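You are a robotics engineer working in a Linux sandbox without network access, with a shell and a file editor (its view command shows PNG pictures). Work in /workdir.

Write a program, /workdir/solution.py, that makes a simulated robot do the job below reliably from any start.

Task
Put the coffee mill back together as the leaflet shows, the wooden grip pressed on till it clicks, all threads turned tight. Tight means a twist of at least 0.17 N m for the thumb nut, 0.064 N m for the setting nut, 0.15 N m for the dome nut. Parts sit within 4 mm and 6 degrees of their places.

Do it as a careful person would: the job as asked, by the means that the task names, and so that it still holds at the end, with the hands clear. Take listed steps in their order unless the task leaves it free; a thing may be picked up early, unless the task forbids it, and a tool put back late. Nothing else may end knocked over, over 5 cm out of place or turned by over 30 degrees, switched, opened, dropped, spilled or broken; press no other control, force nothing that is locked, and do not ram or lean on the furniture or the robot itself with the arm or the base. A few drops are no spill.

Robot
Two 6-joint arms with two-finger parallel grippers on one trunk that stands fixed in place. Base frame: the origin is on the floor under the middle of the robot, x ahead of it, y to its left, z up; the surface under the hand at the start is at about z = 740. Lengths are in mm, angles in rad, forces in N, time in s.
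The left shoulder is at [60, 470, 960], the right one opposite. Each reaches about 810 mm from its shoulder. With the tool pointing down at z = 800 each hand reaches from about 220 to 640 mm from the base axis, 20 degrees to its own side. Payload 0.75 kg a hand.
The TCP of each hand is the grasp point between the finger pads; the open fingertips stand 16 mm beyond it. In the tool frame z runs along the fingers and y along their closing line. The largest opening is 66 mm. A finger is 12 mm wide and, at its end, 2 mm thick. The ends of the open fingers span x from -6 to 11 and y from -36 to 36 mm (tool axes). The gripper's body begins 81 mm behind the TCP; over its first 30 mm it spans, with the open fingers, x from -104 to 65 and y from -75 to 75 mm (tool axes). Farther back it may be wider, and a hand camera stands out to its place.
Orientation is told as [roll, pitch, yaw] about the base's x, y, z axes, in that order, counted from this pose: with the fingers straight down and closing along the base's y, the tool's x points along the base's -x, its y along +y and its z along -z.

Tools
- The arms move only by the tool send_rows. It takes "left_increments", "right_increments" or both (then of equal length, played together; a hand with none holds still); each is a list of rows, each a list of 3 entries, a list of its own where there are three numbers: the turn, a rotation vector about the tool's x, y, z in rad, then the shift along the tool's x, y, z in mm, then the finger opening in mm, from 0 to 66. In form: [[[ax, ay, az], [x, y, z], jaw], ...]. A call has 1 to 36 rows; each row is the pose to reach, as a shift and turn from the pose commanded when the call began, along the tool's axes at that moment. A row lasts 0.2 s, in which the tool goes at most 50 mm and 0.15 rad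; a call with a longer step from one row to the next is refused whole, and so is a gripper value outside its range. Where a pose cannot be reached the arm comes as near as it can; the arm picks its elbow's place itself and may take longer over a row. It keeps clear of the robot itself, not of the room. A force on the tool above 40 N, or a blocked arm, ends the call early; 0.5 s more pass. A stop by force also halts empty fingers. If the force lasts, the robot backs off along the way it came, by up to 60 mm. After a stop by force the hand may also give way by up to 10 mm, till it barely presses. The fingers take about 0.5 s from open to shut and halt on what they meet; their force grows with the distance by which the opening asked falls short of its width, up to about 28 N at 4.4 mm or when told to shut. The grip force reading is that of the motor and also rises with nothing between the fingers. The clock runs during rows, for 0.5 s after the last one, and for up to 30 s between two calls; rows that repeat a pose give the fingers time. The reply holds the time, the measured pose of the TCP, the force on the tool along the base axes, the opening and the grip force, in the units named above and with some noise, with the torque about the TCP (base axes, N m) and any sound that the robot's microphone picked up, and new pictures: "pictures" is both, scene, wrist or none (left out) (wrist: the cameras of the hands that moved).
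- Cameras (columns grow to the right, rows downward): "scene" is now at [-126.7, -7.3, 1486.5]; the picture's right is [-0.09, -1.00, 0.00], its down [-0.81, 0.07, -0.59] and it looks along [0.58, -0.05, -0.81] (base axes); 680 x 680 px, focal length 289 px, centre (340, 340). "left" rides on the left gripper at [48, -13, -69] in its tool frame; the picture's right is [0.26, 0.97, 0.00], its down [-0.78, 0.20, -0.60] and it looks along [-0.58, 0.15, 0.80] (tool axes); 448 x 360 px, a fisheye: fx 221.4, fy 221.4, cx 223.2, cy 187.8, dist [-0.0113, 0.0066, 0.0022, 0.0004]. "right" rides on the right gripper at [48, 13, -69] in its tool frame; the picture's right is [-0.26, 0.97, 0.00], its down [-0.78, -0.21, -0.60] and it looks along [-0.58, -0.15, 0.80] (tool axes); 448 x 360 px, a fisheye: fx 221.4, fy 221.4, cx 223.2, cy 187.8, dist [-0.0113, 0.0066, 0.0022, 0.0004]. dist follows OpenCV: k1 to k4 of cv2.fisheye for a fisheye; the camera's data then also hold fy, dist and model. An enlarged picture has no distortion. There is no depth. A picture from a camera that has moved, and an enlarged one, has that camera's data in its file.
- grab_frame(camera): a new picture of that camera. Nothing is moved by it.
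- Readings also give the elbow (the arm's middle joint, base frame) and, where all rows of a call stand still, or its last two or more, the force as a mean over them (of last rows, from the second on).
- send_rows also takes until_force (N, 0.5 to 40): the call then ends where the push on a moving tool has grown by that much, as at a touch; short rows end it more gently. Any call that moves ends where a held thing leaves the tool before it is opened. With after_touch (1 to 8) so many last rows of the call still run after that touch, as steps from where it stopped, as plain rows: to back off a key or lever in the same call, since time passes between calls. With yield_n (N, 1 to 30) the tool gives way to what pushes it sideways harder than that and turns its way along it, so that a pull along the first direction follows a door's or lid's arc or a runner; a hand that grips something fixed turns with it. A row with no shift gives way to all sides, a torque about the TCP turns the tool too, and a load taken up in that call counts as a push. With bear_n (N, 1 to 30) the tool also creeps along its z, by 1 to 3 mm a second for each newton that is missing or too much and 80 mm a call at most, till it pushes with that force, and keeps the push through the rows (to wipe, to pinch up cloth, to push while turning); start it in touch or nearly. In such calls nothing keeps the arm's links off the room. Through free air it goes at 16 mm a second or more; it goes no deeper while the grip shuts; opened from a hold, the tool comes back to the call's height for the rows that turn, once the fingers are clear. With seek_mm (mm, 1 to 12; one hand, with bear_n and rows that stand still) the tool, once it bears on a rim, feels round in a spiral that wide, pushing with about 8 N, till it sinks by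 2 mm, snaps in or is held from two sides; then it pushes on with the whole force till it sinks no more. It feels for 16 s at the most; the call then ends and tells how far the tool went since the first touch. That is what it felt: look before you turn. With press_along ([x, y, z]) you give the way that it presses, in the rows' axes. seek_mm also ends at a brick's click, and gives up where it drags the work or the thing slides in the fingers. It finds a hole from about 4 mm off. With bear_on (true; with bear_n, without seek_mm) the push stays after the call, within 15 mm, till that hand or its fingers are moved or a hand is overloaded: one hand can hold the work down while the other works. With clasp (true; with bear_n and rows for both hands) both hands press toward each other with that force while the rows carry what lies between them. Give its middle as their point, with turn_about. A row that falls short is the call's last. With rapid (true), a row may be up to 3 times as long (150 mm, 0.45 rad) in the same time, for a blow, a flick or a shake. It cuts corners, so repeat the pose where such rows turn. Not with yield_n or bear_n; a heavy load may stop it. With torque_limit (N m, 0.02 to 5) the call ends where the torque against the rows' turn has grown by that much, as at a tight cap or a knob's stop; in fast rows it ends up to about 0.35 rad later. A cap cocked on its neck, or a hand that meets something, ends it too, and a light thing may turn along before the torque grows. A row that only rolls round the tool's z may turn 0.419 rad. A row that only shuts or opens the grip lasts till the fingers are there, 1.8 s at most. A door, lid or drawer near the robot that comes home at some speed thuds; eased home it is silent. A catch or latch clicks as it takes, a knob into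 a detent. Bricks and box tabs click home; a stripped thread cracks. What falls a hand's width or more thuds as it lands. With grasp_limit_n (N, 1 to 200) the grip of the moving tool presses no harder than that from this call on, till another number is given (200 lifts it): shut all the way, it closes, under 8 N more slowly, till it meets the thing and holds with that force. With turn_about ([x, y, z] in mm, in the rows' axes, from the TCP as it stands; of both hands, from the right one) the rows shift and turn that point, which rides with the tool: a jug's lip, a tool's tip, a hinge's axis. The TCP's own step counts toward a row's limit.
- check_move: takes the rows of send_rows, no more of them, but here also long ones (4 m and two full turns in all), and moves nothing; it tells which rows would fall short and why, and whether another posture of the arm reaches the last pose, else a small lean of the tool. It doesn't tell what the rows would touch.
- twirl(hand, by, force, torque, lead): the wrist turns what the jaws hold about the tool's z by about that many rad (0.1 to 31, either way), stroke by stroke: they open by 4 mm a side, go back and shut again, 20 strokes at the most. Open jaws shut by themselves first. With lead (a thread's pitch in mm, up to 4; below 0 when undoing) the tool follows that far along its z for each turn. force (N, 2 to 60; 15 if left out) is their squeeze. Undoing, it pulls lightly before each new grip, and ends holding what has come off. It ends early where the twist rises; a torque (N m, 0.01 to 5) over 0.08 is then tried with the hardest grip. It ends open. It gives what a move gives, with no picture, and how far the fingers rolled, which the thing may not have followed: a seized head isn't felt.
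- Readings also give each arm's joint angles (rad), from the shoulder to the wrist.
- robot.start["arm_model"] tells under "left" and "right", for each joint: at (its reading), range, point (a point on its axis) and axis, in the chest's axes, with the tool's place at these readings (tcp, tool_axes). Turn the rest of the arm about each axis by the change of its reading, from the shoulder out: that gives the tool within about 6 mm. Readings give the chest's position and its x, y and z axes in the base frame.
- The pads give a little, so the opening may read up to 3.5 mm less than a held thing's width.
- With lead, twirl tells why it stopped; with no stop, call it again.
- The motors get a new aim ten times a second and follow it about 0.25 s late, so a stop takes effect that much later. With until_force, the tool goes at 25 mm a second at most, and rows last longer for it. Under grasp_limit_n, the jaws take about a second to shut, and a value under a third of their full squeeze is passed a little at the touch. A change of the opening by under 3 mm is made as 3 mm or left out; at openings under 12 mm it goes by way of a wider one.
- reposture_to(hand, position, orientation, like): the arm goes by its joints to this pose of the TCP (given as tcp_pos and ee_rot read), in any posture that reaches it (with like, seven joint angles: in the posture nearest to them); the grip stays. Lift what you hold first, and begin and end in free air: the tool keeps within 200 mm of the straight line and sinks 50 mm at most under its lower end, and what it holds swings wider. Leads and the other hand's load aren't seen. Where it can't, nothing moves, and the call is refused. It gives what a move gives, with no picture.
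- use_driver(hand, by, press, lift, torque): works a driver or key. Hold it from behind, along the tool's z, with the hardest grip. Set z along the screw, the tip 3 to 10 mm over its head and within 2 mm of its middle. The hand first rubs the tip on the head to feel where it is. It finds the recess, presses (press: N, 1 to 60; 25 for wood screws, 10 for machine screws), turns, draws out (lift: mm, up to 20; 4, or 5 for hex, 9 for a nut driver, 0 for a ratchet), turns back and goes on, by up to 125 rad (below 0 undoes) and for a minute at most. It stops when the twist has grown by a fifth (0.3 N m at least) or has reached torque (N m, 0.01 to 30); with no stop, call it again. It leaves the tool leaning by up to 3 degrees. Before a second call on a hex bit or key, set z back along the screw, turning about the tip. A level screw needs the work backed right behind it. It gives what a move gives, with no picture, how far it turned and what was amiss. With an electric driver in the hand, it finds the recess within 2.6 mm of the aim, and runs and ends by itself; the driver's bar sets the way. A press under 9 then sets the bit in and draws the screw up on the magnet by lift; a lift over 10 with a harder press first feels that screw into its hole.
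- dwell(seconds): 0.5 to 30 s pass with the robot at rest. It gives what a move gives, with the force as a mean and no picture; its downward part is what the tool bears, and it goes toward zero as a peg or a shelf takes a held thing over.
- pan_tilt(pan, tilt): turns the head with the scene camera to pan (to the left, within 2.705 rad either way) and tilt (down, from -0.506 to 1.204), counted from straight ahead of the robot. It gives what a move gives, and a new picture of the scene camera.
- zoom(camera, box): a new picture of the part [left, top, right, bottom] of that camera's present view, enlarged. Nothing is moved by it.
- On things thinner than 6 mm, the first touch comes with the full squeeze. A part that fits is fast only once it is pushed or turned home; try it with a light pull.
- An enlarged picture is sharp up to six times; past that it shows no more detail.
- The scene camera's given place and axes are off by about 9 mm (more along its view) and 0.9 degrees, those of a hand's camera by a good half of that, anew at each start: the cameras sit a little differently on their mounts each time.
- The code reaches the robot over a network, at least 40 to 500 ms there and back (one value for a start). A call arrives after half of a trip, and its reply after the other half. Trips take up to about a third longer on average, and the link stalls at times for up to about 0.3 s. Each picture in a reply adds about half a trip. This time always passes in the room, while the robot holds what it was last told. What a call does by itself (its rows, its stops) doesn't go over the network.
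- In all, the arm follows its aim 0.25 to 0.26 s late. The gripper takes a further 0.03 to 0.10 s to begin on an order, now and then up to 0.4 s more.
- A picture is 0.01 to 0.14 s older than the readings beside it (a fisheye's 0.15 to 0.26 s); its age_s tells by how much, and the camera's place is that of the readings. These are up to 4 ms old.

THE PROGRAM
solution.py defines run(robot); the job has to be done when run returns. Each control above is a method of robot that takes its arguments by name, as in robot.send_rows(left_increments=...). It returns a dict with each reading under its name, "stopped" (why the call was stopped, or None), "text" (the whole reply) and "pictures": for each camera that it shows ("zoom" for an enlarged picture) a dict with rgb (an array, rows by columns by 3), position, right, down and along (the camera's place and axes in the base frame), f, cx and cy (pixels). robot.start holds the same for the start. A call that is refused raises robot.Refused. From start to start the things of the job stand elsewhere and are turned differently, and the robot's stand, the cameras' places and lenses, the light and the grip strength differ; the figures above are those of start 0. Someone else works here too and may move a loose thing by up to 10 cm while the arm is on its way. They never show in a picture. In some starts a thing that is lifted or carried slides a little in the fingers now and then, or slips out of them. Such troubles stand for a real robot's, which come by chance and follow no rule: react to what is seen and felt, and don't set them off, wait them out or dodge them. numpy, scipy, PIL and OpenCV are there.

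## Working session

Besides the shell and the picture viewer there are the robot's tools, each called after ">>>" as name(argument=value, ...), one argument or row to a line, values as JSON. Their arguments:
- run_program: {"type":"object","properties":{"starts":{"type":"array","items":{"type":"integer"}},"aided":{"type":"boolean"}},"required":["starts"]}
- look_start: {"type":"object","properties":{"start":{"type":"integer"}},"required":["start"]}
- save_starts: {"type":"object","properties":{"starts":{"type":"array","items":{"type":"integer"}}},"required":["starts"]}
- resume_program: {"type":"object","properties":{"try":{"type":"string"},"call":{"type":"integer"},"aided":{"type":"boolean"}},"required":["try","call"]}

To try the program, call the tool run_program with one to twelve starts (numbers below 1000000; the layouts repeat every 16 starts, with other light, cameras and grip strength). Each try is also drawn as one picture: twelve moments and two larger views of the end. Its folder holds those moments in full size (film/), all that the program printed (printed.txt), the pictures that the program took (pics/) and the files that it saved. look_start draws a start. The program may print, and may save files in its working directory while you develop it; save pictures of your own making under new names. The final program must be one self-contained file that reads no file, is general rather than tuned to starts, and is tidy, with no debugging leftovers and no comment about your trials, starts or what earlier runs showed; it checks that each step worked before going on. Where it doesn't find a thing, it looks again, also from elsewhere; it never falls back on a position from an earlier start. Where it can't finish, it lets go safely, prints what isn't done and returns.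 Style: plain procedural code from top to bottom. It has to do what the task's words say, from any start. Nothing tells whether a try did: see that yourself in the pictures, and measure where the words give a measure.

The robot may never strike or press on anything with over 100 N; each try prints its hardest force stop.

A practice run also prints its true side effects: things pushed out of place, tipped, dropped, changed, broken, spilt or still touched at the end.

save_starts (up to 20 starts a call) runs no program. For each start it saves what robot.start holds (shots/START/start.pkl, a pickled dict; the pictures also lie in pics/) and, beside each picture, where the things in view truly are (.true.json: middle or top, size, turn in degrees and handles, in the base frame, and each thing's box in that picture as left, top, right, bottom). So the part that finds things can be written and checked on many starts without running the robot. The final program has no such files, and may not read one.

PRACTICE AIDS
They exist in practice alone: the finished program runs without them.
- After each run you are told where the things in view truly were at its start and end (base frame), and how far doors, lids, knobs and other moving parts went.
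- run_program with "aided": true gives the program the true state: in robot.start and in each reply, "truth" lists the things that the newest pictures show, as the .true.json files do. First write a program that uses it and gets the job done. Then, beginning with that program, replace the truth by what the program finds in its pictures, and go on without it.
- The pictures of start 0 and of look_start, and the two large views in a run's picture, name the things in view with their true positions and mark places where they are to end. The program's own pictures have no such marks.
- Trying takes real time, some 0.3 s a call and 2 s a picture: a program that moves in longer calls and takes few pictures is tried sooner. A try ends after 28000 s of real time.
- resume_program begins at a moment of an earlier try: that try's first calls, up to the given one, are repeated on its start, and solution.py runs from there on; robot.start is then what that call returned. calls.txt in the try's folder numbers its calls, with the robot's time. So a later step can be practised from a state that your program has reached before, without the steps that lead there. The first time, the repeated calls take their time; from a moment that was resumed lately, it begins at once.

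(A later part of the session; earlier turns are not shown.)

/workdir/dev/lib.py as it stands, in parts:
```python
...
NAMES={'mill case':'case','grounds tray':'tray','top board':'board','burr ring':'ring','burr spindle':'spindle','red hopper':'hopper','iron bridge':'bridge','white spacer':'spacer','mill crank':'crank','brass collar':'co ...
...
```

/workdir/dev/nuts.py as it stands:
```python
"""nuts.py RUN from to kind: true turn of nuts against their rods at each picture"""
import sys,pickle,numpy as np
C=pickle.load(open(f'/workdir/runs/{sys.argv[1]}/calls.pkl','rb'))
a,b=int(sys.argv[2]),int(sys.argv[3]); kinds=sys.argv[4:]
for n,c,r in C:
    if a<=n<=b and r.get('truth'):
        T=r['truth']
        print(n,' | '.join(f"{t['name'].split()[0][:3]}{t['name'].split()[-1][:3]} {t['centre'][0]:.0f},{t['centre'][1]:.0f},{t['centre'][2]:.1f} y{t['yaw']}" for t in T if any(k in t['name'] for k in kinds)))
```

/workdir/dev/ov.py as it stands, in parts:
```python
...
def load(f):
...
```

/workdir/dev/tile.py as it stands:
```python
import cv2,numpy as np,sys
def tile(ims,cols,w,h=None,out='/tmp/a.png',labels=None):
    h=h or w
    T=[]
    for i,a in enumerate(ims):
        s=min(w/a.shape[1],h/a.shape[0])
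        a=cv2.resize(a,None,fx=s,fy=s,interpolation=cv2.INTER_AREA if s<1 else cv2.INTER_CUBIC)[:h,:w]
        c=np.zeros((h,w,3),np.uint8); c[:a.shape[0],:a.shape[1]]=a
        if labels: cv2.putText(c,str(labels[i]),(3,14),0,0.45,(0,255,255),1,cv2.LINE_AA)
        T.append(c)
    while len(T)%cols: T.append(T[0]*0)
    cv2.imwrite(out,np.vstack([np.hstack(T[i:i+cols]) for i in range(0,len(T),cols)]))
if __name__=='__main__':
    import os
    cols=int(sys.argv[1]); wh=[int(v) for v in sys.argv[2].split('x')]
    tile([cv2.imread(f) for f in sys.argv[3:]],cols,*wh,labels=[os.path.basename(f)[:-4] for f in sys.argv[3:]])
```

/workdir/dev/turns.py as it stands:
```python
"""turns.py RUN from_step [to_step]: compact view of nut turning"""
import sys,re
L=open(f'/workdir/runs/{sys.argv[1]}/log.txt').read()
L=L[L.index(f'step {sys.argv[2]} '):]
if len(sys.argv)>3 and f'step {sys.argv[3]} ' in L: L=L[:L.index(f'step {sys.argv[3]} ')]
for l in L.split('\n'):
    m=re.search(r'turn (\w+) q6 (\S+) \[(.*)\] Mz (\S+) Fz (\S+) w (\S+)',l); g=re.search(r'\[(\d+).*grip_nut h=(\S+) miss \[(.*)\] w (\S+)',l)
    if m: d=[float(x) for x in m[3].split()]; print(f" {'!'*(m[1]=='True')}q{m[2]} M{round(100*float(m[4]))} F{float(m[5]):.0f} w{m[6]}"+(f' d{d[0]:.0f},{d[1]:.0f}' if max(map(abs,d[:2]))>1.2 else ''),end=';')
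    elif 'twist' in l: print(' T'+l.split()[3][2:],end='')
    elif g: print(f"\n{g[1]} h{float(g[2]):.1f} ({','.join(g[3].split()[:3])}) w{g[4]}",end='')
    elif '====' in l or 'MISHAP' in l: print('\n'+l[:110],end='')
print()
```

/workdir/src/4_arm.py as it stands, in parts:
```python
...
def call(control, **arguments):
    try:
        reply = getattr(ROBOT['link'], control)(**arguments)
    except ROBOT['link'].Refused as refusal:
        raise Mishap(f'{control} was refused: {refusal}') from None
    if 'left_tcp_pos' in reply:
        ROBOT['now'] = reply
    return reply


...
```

```bash
cd /workdir
for s in 18 19 26; do echo "== $s"; awk '/step 19/{c++} c==1' runs/048_start$s/log.txt | sed '/MISHAP/q' | grep -v "\. case\|\. setting\| mill \|====\|locate\|glide True -1.2" | head -13 | cut -c1-150; done
```

```text
== 18
[1204 1993s] take right crank [447.  -97.1 761.7] az86/t-12 miss [ 0.1 -0.3  2.4  0.2  0.3 -0.3] w 10.9
[1205 1995s] vantage [-63.  27.   0.] [222.    6.  969.6] az117/t-12
[1207 2001s] load 0.79/234 [-0.8 -0.  -3.8  2.1  0.1  0.8] crank [206.6  33.8 956.4] y27 ERR[1.1 2.7 0.1] dy0.0 t2.0/0
[1208 2001s]    . spindle [271.7   5.  811. ] y45 ERR[1.4 2.7 0.5] dy0.0 t0.5/0
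[1224 2024s] glide True 4 at0 [-1.2  1.4 -0.2] end [-1.   1.3 -5.1  5.4]
[1233 2034s] glide False 27.0 
     x [-1.  -0.8 -0.9 -1.4 -1.1 -1.2 -1.  -0.7  0.1  0.2] 
     y [ 1.3  1.1  0.8 -0.2 -0.1  0.1  0.3  0.9  1.2  1.1] 
     z [ -5.1  -6.5  -8.2 -11.3 -12.8 -13.9 -14.5 -15.  -15.7 -16. ] 
     F [ 5.4  6.1  6.1  1.5  2.3  1.2  1.   3.3  9.4 10.3]
[1242 2046s] glide False 27.0 
     x [-2.  -1.8 -1.2 -0.9 -0.3 -0.1 -0. ] 
     y [1.5 1.2 1.2 1.1 1.  1.  1. ] 
== 19
[1222 1696s] take right crank [ 433.8 -169.5  764.7] az118/t-12 miss [-0.1 -0.4 -0.1  0.2  0.3 -0. ] w 11.1
[1223 1698s] vantage [-81.  27.   0.] [207.3   2.8 967.7] az111/t-12
[1225 1705s] load 0.75/133 [-1.2 -1.4  4.3  2.   1.8  1.6] crank [199.1  31.2 948.3] y20 ERR[-5.1 -0.5 -8.9] dy-1.0 t2.9/1
[1226 1705s]    . spindle [276.1   1.2 806.3] y24 ERR[-6.  -2.1 -4.2] dy0.0 t0.8/0
[1242 1724s] glide True 4 at0 [ 0.1 -0.3  0. ] end [-0.3 -0.3 -4.7  1.7]
[1257 1736s] glide False 27.0 
     x [ 0.2  0.2  0.1  0.2  0.2 -0.1  0.2  0.   0.3  0.4  0.2 -0.2 -0.4 -0.5] 
     y [ 0.2  0.3  0.8  0.9  0.9 -0.   0.3 -0.1  0.5  0.6  0.8  1.3  1.8  1.8] 
     z [ -7.4  -7.5  -8.7 -10.5 -13.  -16.7 -17.6 -19.7 -20.8 -21.3 -22.2 -24.1 -25.5 -25.6] 
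     F [ 5.2  3.5  6.   6.7  5.1  4.5  5.   4.6  5.4  5.   6.3  6.1  9.3 10.4]
[1263 1743s] glide True 27.0 at0 [ -1.6   1.2 -23.4] end [  1.3   0.8 -27.6   8.4]
[1263 1743s] let_go [288.  -26.4 911.6] az111/t-10 w 11.1
[1267 1748s]    . spindle [276.    1.6 806.9] y24 ERR[-6.2 -1.7 -3.6] dy0.0 t0.7/0
== 26
[1162 1690s] take right crank [ 376.6 -160.3  762.7] az65/t-11 miss [-0.5 -0.6  2.4  0.4 -0.5 -0. ] w 10.8
[1163 1692s] vantage [-81.  18.   0.] [210.4   6.2 967.2] az120/t-12
[1165 1698s] load 0.52/149 [ 0.5  0.1  3.3 -0.5  2.4  0.1] crank [196.2  31.4 947.2] y30 ERR[ 1.8 -2.1 -5.6] dy-0.8 t2.6/1
[1166 1698s]    . spindle [273.3  11.7 812. ] y32 ERR[ 0.2 -2.1  1.5] dy0.0 t0.2/0
[1183 1719s] glide True 4 at0 [-0.3 -0.2  0.1] end [-0.4 -0.3 -5.2  0. ]
[1196 1731s] glide False 27.0 
     x [-0.4 -0.2 -0.1  0.   0.1 -0.1 -0.1  0.   1.   0.7  0.6  0.6  0.8  1.2] 
     y [-0.3  0.1  0.6  0.4  0.7  0.5  0.4  0.6 -1.2 -0.7 -0.6 -0.   0.5  0.6] 
     z [ -5.2  -5.5  -6.6  -8.3  -9.9 -12.1 -14.4 -16.2 -19.2 -20.3 -21.5 -22.1 -22.2 -22.9] 
     F [0.  0.2 1.6 6.1 6.9 6.6 6.9 6.6 3.5 1.4 3.  4.8 6.1 9.6]
[1206 1741s] glide False 27.0 
     x [-0.6 -0.1 -0.1  0.2  0.5  0.7  0.9  0.8] 
     y [ 0.6  0.5 -0.2  0.7  0.7  0.7  1.   0.9] 
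```

```bash
cd /workdir && grep -h "load.* crank \|take.* crank" runs/048_start{18,19,26,27,28,30}/log.txt | cut -d' ' -f1,3- | cut -c1-140; python3 dev/ov.py 048_start19:1225 048_start26:1165 048_start28:load_crank
```

```text
[1204 take right crank [447.  -97.1 761.7] az86/t-12 miss [ 0.1 -0.3  2.4  0.2  0.3 -0.3] w 10.9
[1207 load 0.79/234 [-0.8 -0.  -3.8  2.1  0.1  0.8] crank [206.6  33.8 956.4] y27 ERR[1.1 2.7 0.1] dy0.0 t2.0/0
[1324 take right crank [ 276.5 -116.5  757.8] az53/t12 miss [-1.5 -4.9 -2.6  0.1 -0.3  1. ] w 10.9
[1327 load 0.81/197 [ 0.3  0.4  1.6 -0.6  0.3 -0. ] crank [290.7  -3.  950. ] y28 ERR[2.1 3.2 0.2] dy1.0 t0.8/1
[1222 take right crank [ 433.8 -169.5  764.7] az118/t-12 miss [-0.1 -0.4 -0.1  0.2  0.3 -0. ] w 11.1
[1225 load 0.75/133 [-1.2 -1.4  4.3  2.   1.8  1.6] crank [199.1  31.2 948.3] y20 ERR[-5.1 -0.5 -8.9] dy-1.0 t2.9/1
[1301 take right crank [395.7 -68.9 755. ] az-49/t-12 miss [ 0.1  0.8 -1.5 -0.3  0.4  0.4] w 11.1
[1305 load 0.78/127 [-0.5 -0.3  4.8  2.2  1.4  1.5] crank [216.5  39.3 942.6] y20 ERR[-5.5 -0.4 -7.8] dy-0.8 t2.9/1
[1412 take right crank [ 322.4 -112.6  756.1] az58/t13 miss [-1.3 -9.  -3.6  0.3 -0.5  1.7] w 11.1
[1415 load 0.51/156 [ 1.3  1.2  3.7  0.9 -0.2 -0.7] crank [284.2  39.4 967.1] y21 ERR[-7.6 -0.2 -4.6] dy1.5 t1.0/0
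[1162 take right crank [ 376.6 -160.3  762.7] az65/t-11 miss [-0.5 -0.6  2.4  0.4 -0.5 -0. ] w 10.8
[1165 load 0.52/149 [ 0.5  0.1  3.3 -0.5  2.4  0.1] crank [196.2  31.4 947.2] y30 ERR[ 1.8 -2.1 -5.6] dy-0.8 t2.6/1
[1316 take right crank [ 397.2 -177.8  763.6] az114/t-12 miss [-0.2  0.2  2.   0.1 -0.1  0.2] w 11.0
[1319 load 0.52/231 [-0.3 -0.7 -0.6 -0.3 -0.5 -0.9] crank [176.3  49.3 952.2] y29 ERR[-3.5 -1.1 -0.7] dy1.0 t1.0/0
[1126 take right crank [ 437.4 -150.3  765.6] az84/t-12 miss [ 0.2 -0.4 -0.   0.1 -0.5  0.1] w 11.1
[1129 load 0.65/122 [-0.4 -0.4  4.  -1.   1.6 -0.9] crank [194.3  43.5 951.9] y28 ERR[ 2.6 -2.  -3.8] dy-0.2 t1.5/0
[1249 take right crank [ 443.8 -131.9  762.6] az88/t-12 miss [-0.3 -0.2  2.   0.1 -0.5 -0.1] w 11.0
[1252 load 0.75/205 [ 0.6  0.8 -2.5  1.7  0.5  0.6] crank [199.3  45.3 954.4] y30 ERR[-3.4  0.2  0.1] dy-0.1 t1.7/0
(448, 448, 3) 3
```

View /tmp/a.png

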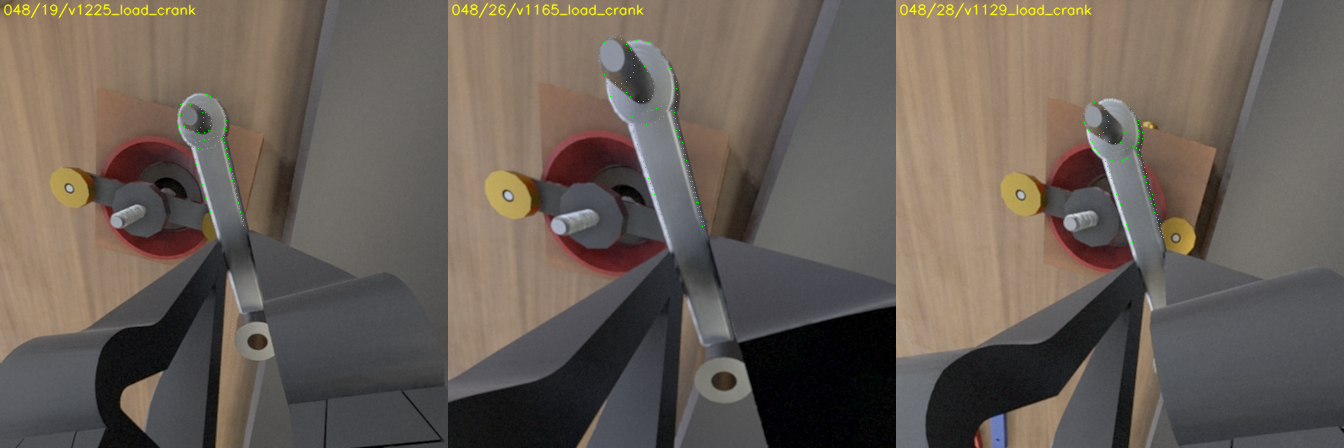

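```bash
cd /workdir && cat > dev/slips.py <<'E'
"""slips.py RUNGLOB: slip-outs"""
from lib import *
import re
np.set_printoptions(precision=0,suppress=True)
for run in sorted(glob.glob('/workdir/runs/'+sys.argv[1])):
    C=pickle.load(open(run+'/calls.pkl','rb')); D={n:r for n,c,r in C}; L=open(run+'/log.txt').read()
    takes=[(int(m[1]),m[2],m[3]) for m in re.finditer(r'\[(\d+) \d+s\] take (\w+) (\w+)',L)]
    for m in re.finditer(r'\[(\d+) \d+s\] MISHAP (?:stopped in row (\d+).*left the tool|the .* left the fingers)',L):
        n=int(m[1]); i=max(i for i,t in enumerate(takes) if t[0]<=n); k,h,name=takes[i]
        after=next((t for j,c,r in C if j>n and r.get('truth') for t in sorted(r['truth'],key=lambda t:t['centre'][2]) if NAMES.get(t['name'])==name),None)
        print(run[-11:],f'take#{i}/{len(takes)}',name,'calls',n-k,'row',m[2],f"dt{D[n]['t']-D[k]['t']:.1f}",'from',np.array(D[k][h+'_tcp_pos']),'by',np.subtract(D[n][h+'_tcp_pos'],D[k][h+'_tcp_pos']),'->',after and (after['centre'],after['tilt']))
E
cd dev; python3 slips.py '04[5-8]*'; cd ..; grep -B7 -m1 "grip is nowhere" runs/048_start30/log.txt | cut -c1-150;  grep -B12 -m1 "grip does not" runs/048_start18/log.txt | grep "\. grip" | cut -c1-150; awk '/step 24/,0' runs/048_start18/log.txt | grep -v "\. case\|\. spindle\|\. dome\| mill " | head -12 | cut -c1-150; python3 dev/nuts.py 048_start30 0 1800 grip | awk '{if($3!=p)print; p=$3}' | grep woo | uniq -f1 | head -5
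```

```text
/045_start5 take#0/1 tray calls 2 row 13 dt6.2 from [412.  77. 770.] by [13. -4. 44.] -> None
/045_start5 take#0/1 tray calls 3 row None dt11.2 from [412.  77. 770.] by [-64. 312. 253.] -> None
/045_start7 take#10/11 thumb calls 381 row 3 dt603.5 from [563. 260. 758.] by [-270. -244.  127.] -> None
/046_start1 take#10/11 thumb calls 177 row 3 dt257.2 from [504. 251. 760.] by [-304. -230.  131.] -> ([205.0, 2.0, 877.0], 0)
/046_start5 take#9/14 thumb calls 2 row 5 dt4.4 from [564. 141. 762.] by [ -5.   3. 120.] -> ([565.0, 139.0, 746.0], 0)
048_start22 take#0/5 case calls 6 row None dt22.8 from [ 646. -102.  833.] by [-341.   93.   12.] -> ([308.0, 33.0, 812.0], 0)
048_start24 take#12/13 crank calls 3 row 8 dt6.1 from [ 447. -187.  764.] by [  1.   2. 182.] -> ([491.0, -203.0, 754.0], 4)
048_start27 take#1/18 case calls 4 row 6 dt9.1 from [568. -65. 841.] by [-43.  25.  70.] -> ([567.0, -41.0, 812.0], 0)
048_start27 take#2/18 case calls 5 row 10 dt11.0 from [516. -34. 839.] by [-94.  13.  60.] -> ([466.0, -21.0, 812.0], 0)
048_start30 take#3/16 tray calls 2 row 6 dt3.6 from [465.  34. 770.] by [ 0. -1. 35.] -> ([496.0, 37.0, 757.0], 0)
[1672 2730s] locate right False 0.19/108 moved [ 4.8 -2.4  3. ] grip [ 705.7 -348.5  743. ] y-0 ERR[ 43.7 -48.5   8.5] dy0.0 t0.0/76
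[1676 2736s] search grip 0.40 grip [ 649.9 -299.9  740. ] y-0 ERR[-12.1   0.1   5.5] dy-0.0 t0.0/76
[1676 2736s] search grip 0.38 grip [ 649.9 -299.8  740. ] y-0 ERR[-12.1   0.2   5.5] dy0.0 t0.0/76
[1679 2736s] search grip 0.40 grip [ 649.5 -298.8  740. ] y0 ERR[-12.5   1.2   5.5] dy0.0 t0.0/76
[1679 2736s] search grip 0.40 grip [ 650.2 -300.   740. ] y-0 ERR[-11.8  -0.    5.5] dy0.0 t0.0/76
[1682 2736s] search grip 0.36 grip [ 650.8 -301.   740. ] y-0 ERR[-11.2  -1.    5.5] dy0.0 t0.0/76
[1682 2736s] search grip 0.36 grip [ 650.8 -301.   740. ] y-0 ERR[-11.2  -1.    5.5] dy-0.0 t0.0/76
[1682 2736s] MISHAP the grip is nowhere to be seen
[1758 2862s]    . grip [311.7 -63.9 904.7] y44 ERR[ 16.5  26.1 169.9] dy0.0 t10.5/76
[1760 2864s]    . grip [314.9 -62.8 898.1] y44 ERR[ 21.9  26.3 163.5] dy-0.0 t6.6/76
[1762 2867s]    . grip [311.5 -63.2 902.9] y44 ERR[ 20.1  28.6 168.3] dy0.0 t3.1/76
[1692 2755s] ======== step 24 wooden grip cpu 57
[1696 2771s]    . crank [269.9   6.5 897.2] y28 ERR[-0.9  3.5  3.1] dy0.6 t1.0/0
[1699 2779s] locate right True 0.84/147 moved [ 0.3 -0.6  0.3] grip [ 582.2 -347.3  740.3] y0 ERR[ 4.2  5.7 -0.2] dy0.0 t0.0/0
[1708 2792s] glide True -1.2 at0 [-2.3  3.6  0.1] end [-2.3  3.6  0.1  1.1]
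[1712 2797s] take right grip [ 582.  -347.6  770.2] az16/t-0 miss [ 2.3 -0.2  3.1  1.1  0.  -0.7] w 24.6
[1713 2800s] vantage [ 9. 18.  0.] [317.  -45.8 980.4] az58/t1
[1715 2806s] load 0.48/144 [-3.3 -0.4 -3.3 -1.4 -2.5  0.3] grip [316.9 -41.4 954.7] y43 ERR[ 3.7  3.2 -1.9] dy-0.0 t4.6/13
[1716 2806s]    . crank [271.7   5.6 895. ] y27 ERR[1.4 3.3 2.2] dy-0.3 t6.4/0
[1731 2827s] glide True 4 at0 [-0.3  0.  -1.6] end [-0.2 -2.  -4.1  2.8]
[1735 2831s] glide False 9.7 
     x [-0.2 -0.2  0.6  1.8  2.8] 
     y [-2.  -2.  -1.7 -1.2 -0.1] 
3 woogri 704,-348,759.0 y-76.0
1672 woogri 662,-300,753.0 y-113.0
```

```bash
cd /workdir && python3 dev/turns.py 048_start24 10 15 | sed 's/ F[-0-9]* w[0-9.]*//g' | cut -c1-130; python3 dev/nuts.py 048_start24 380 900 thumb bridge hopper | sed 's/[0-9]*,-\?[0-9]*,//g; s/ y[-0-9.]*//g; s/brires 745.0//; s/thunut 746.0//g; s/|//g' | awk '{n=$1; $1=""; if($0!=p)print n,$0; p=$0}' | tail -12; python3 dev/nuts.py 048_start30 1500 1672 grip | grep woo | tail -3; grep -A4 -m1 "step 24" runs/048_start30/log.txt | head -1
```

```text
501 h6.1 (-0.5,-0.3,0.2) w22.4 q2.58 M10;
512 h4.8 (-0.6,-0.3,0.) w23.8 q2.59 M8;
523 h3.8 (0.5,-0.3,-0.6) w23.8 q2.59 M4 d-2,-1;
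533 h3.1 (-0.3,-0.6,-1.1) w23.8 q2.59 M8;
551 h2.5 (-0.1,-0.1,-0.2) w23.8 q2.59 M8 d-2,-0;
560 h1.6 (-0.,0.3,-0.4) w23.8 q2.59 M6 d-2,-0;
571 h2.6 (0.3,-0.8,-1.3) w23.8 q2.59 M7 d-1,0;
588 h2.3 (-0.2,0.1,0.3) w23.8 q2.59 M6 d-2,-0;
598 h1.2 (-0.,0.3,-1.2) w23.8 !q0.45 M8 d-1,-2;
[604 894s] ======== step 11 second thumb nut cpu 25
[640 942s] ======== step 12 running it down cpu 27
680 h4.7 (-0.4,-0.2,-0.3) w23.8 q2.60 M4;
691 h3.8 (-0.7,0.6,0.4) w23.8 q2.58 M5;
700 h3.1 (-0.2,0.1,1.4) w23.8 q2.59 M9 d-2,-0;
709 h2.4 (-0.1,0.5,1.6) w23.8 q2.59 M7 d-2,-0;
730 h2.2 (-0.3,0.7,-1.4) w23.8 !q-1.21 M0;
742 h1.7 (-0.1,0.3,-1.2) w23.1 !q-2.13 M2;
[748 1084s] ======== step 13 tightening the second thumb nut cpu 29
772 h1.4 (-0.9,0.,0.5) w23.8 !q-2.51 M10; !q-2.24 M2; !q-2.21 M-1;
[784 1126s] ======== step 14 tightening the first thumb nut cpu 29
811 h0.1 (-0.7,-0.7,0.7) w22.8 !q-2.12 M4; !q-2.06 M4; !q-2.03 M-1;
[823 1170s] ======== 
518  redhop 849.0 irobri 868.0 thunut 882.0
529  redhop 849.0 irobri 868.0 thunut 881.0
539  redhop 849.0 irobri 868.0 thunut 880.0
557  redhop 849.0 irobri 868.0 thunut 879.0
577  redhop 849.0 irobri 868.0 thunut 878.0
594  redhop 849.0 irobri 868.0 thunut 877.0
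606  redhop 850.0 irobri 869.0 thunut 877.0
618  redhop 850.0 irobri 869.0 thunut 921.0 thunut 877.0
640  redhop 850.0 irobri 869.0 thunut 883.0 thunut 877.0
697  redhop 850.0 irobri 869.0 thunut 882.0 thunut 877.0
706  redhop 850.0 irobri 869.0 thunut 881.0 thunut 877.0
715  redhop 850.0 irobri 869.0 thunut 880.0 thunut 877.0
1647 woogri 704,-348,759.0 y-76.0
1670 woogri 704,-348,759.0 y-76.0
1672 woogri 662,-300,753.0 y-113.0
[1666 2708s] ======== step 24 wooden grip cpu 63
```

```bash
cd /workdir && wc src/*.py
```

```text
  202  1210  8533 src/1_shapes.py
  208  1377 11687 src/2_vision.py
  111   849  6290 src/3_find.py
  262  1364 11012 src/4_arm.py
  179  1289  9191 src/5_plan.py
  277  1712 13805 src/6_look.py
  118   642  5018 src/7_handle.py
  413  2043 16921 src/8_job.py
  148  1149  9560 src/9_dev.py
 1918 11635 92017 total
```

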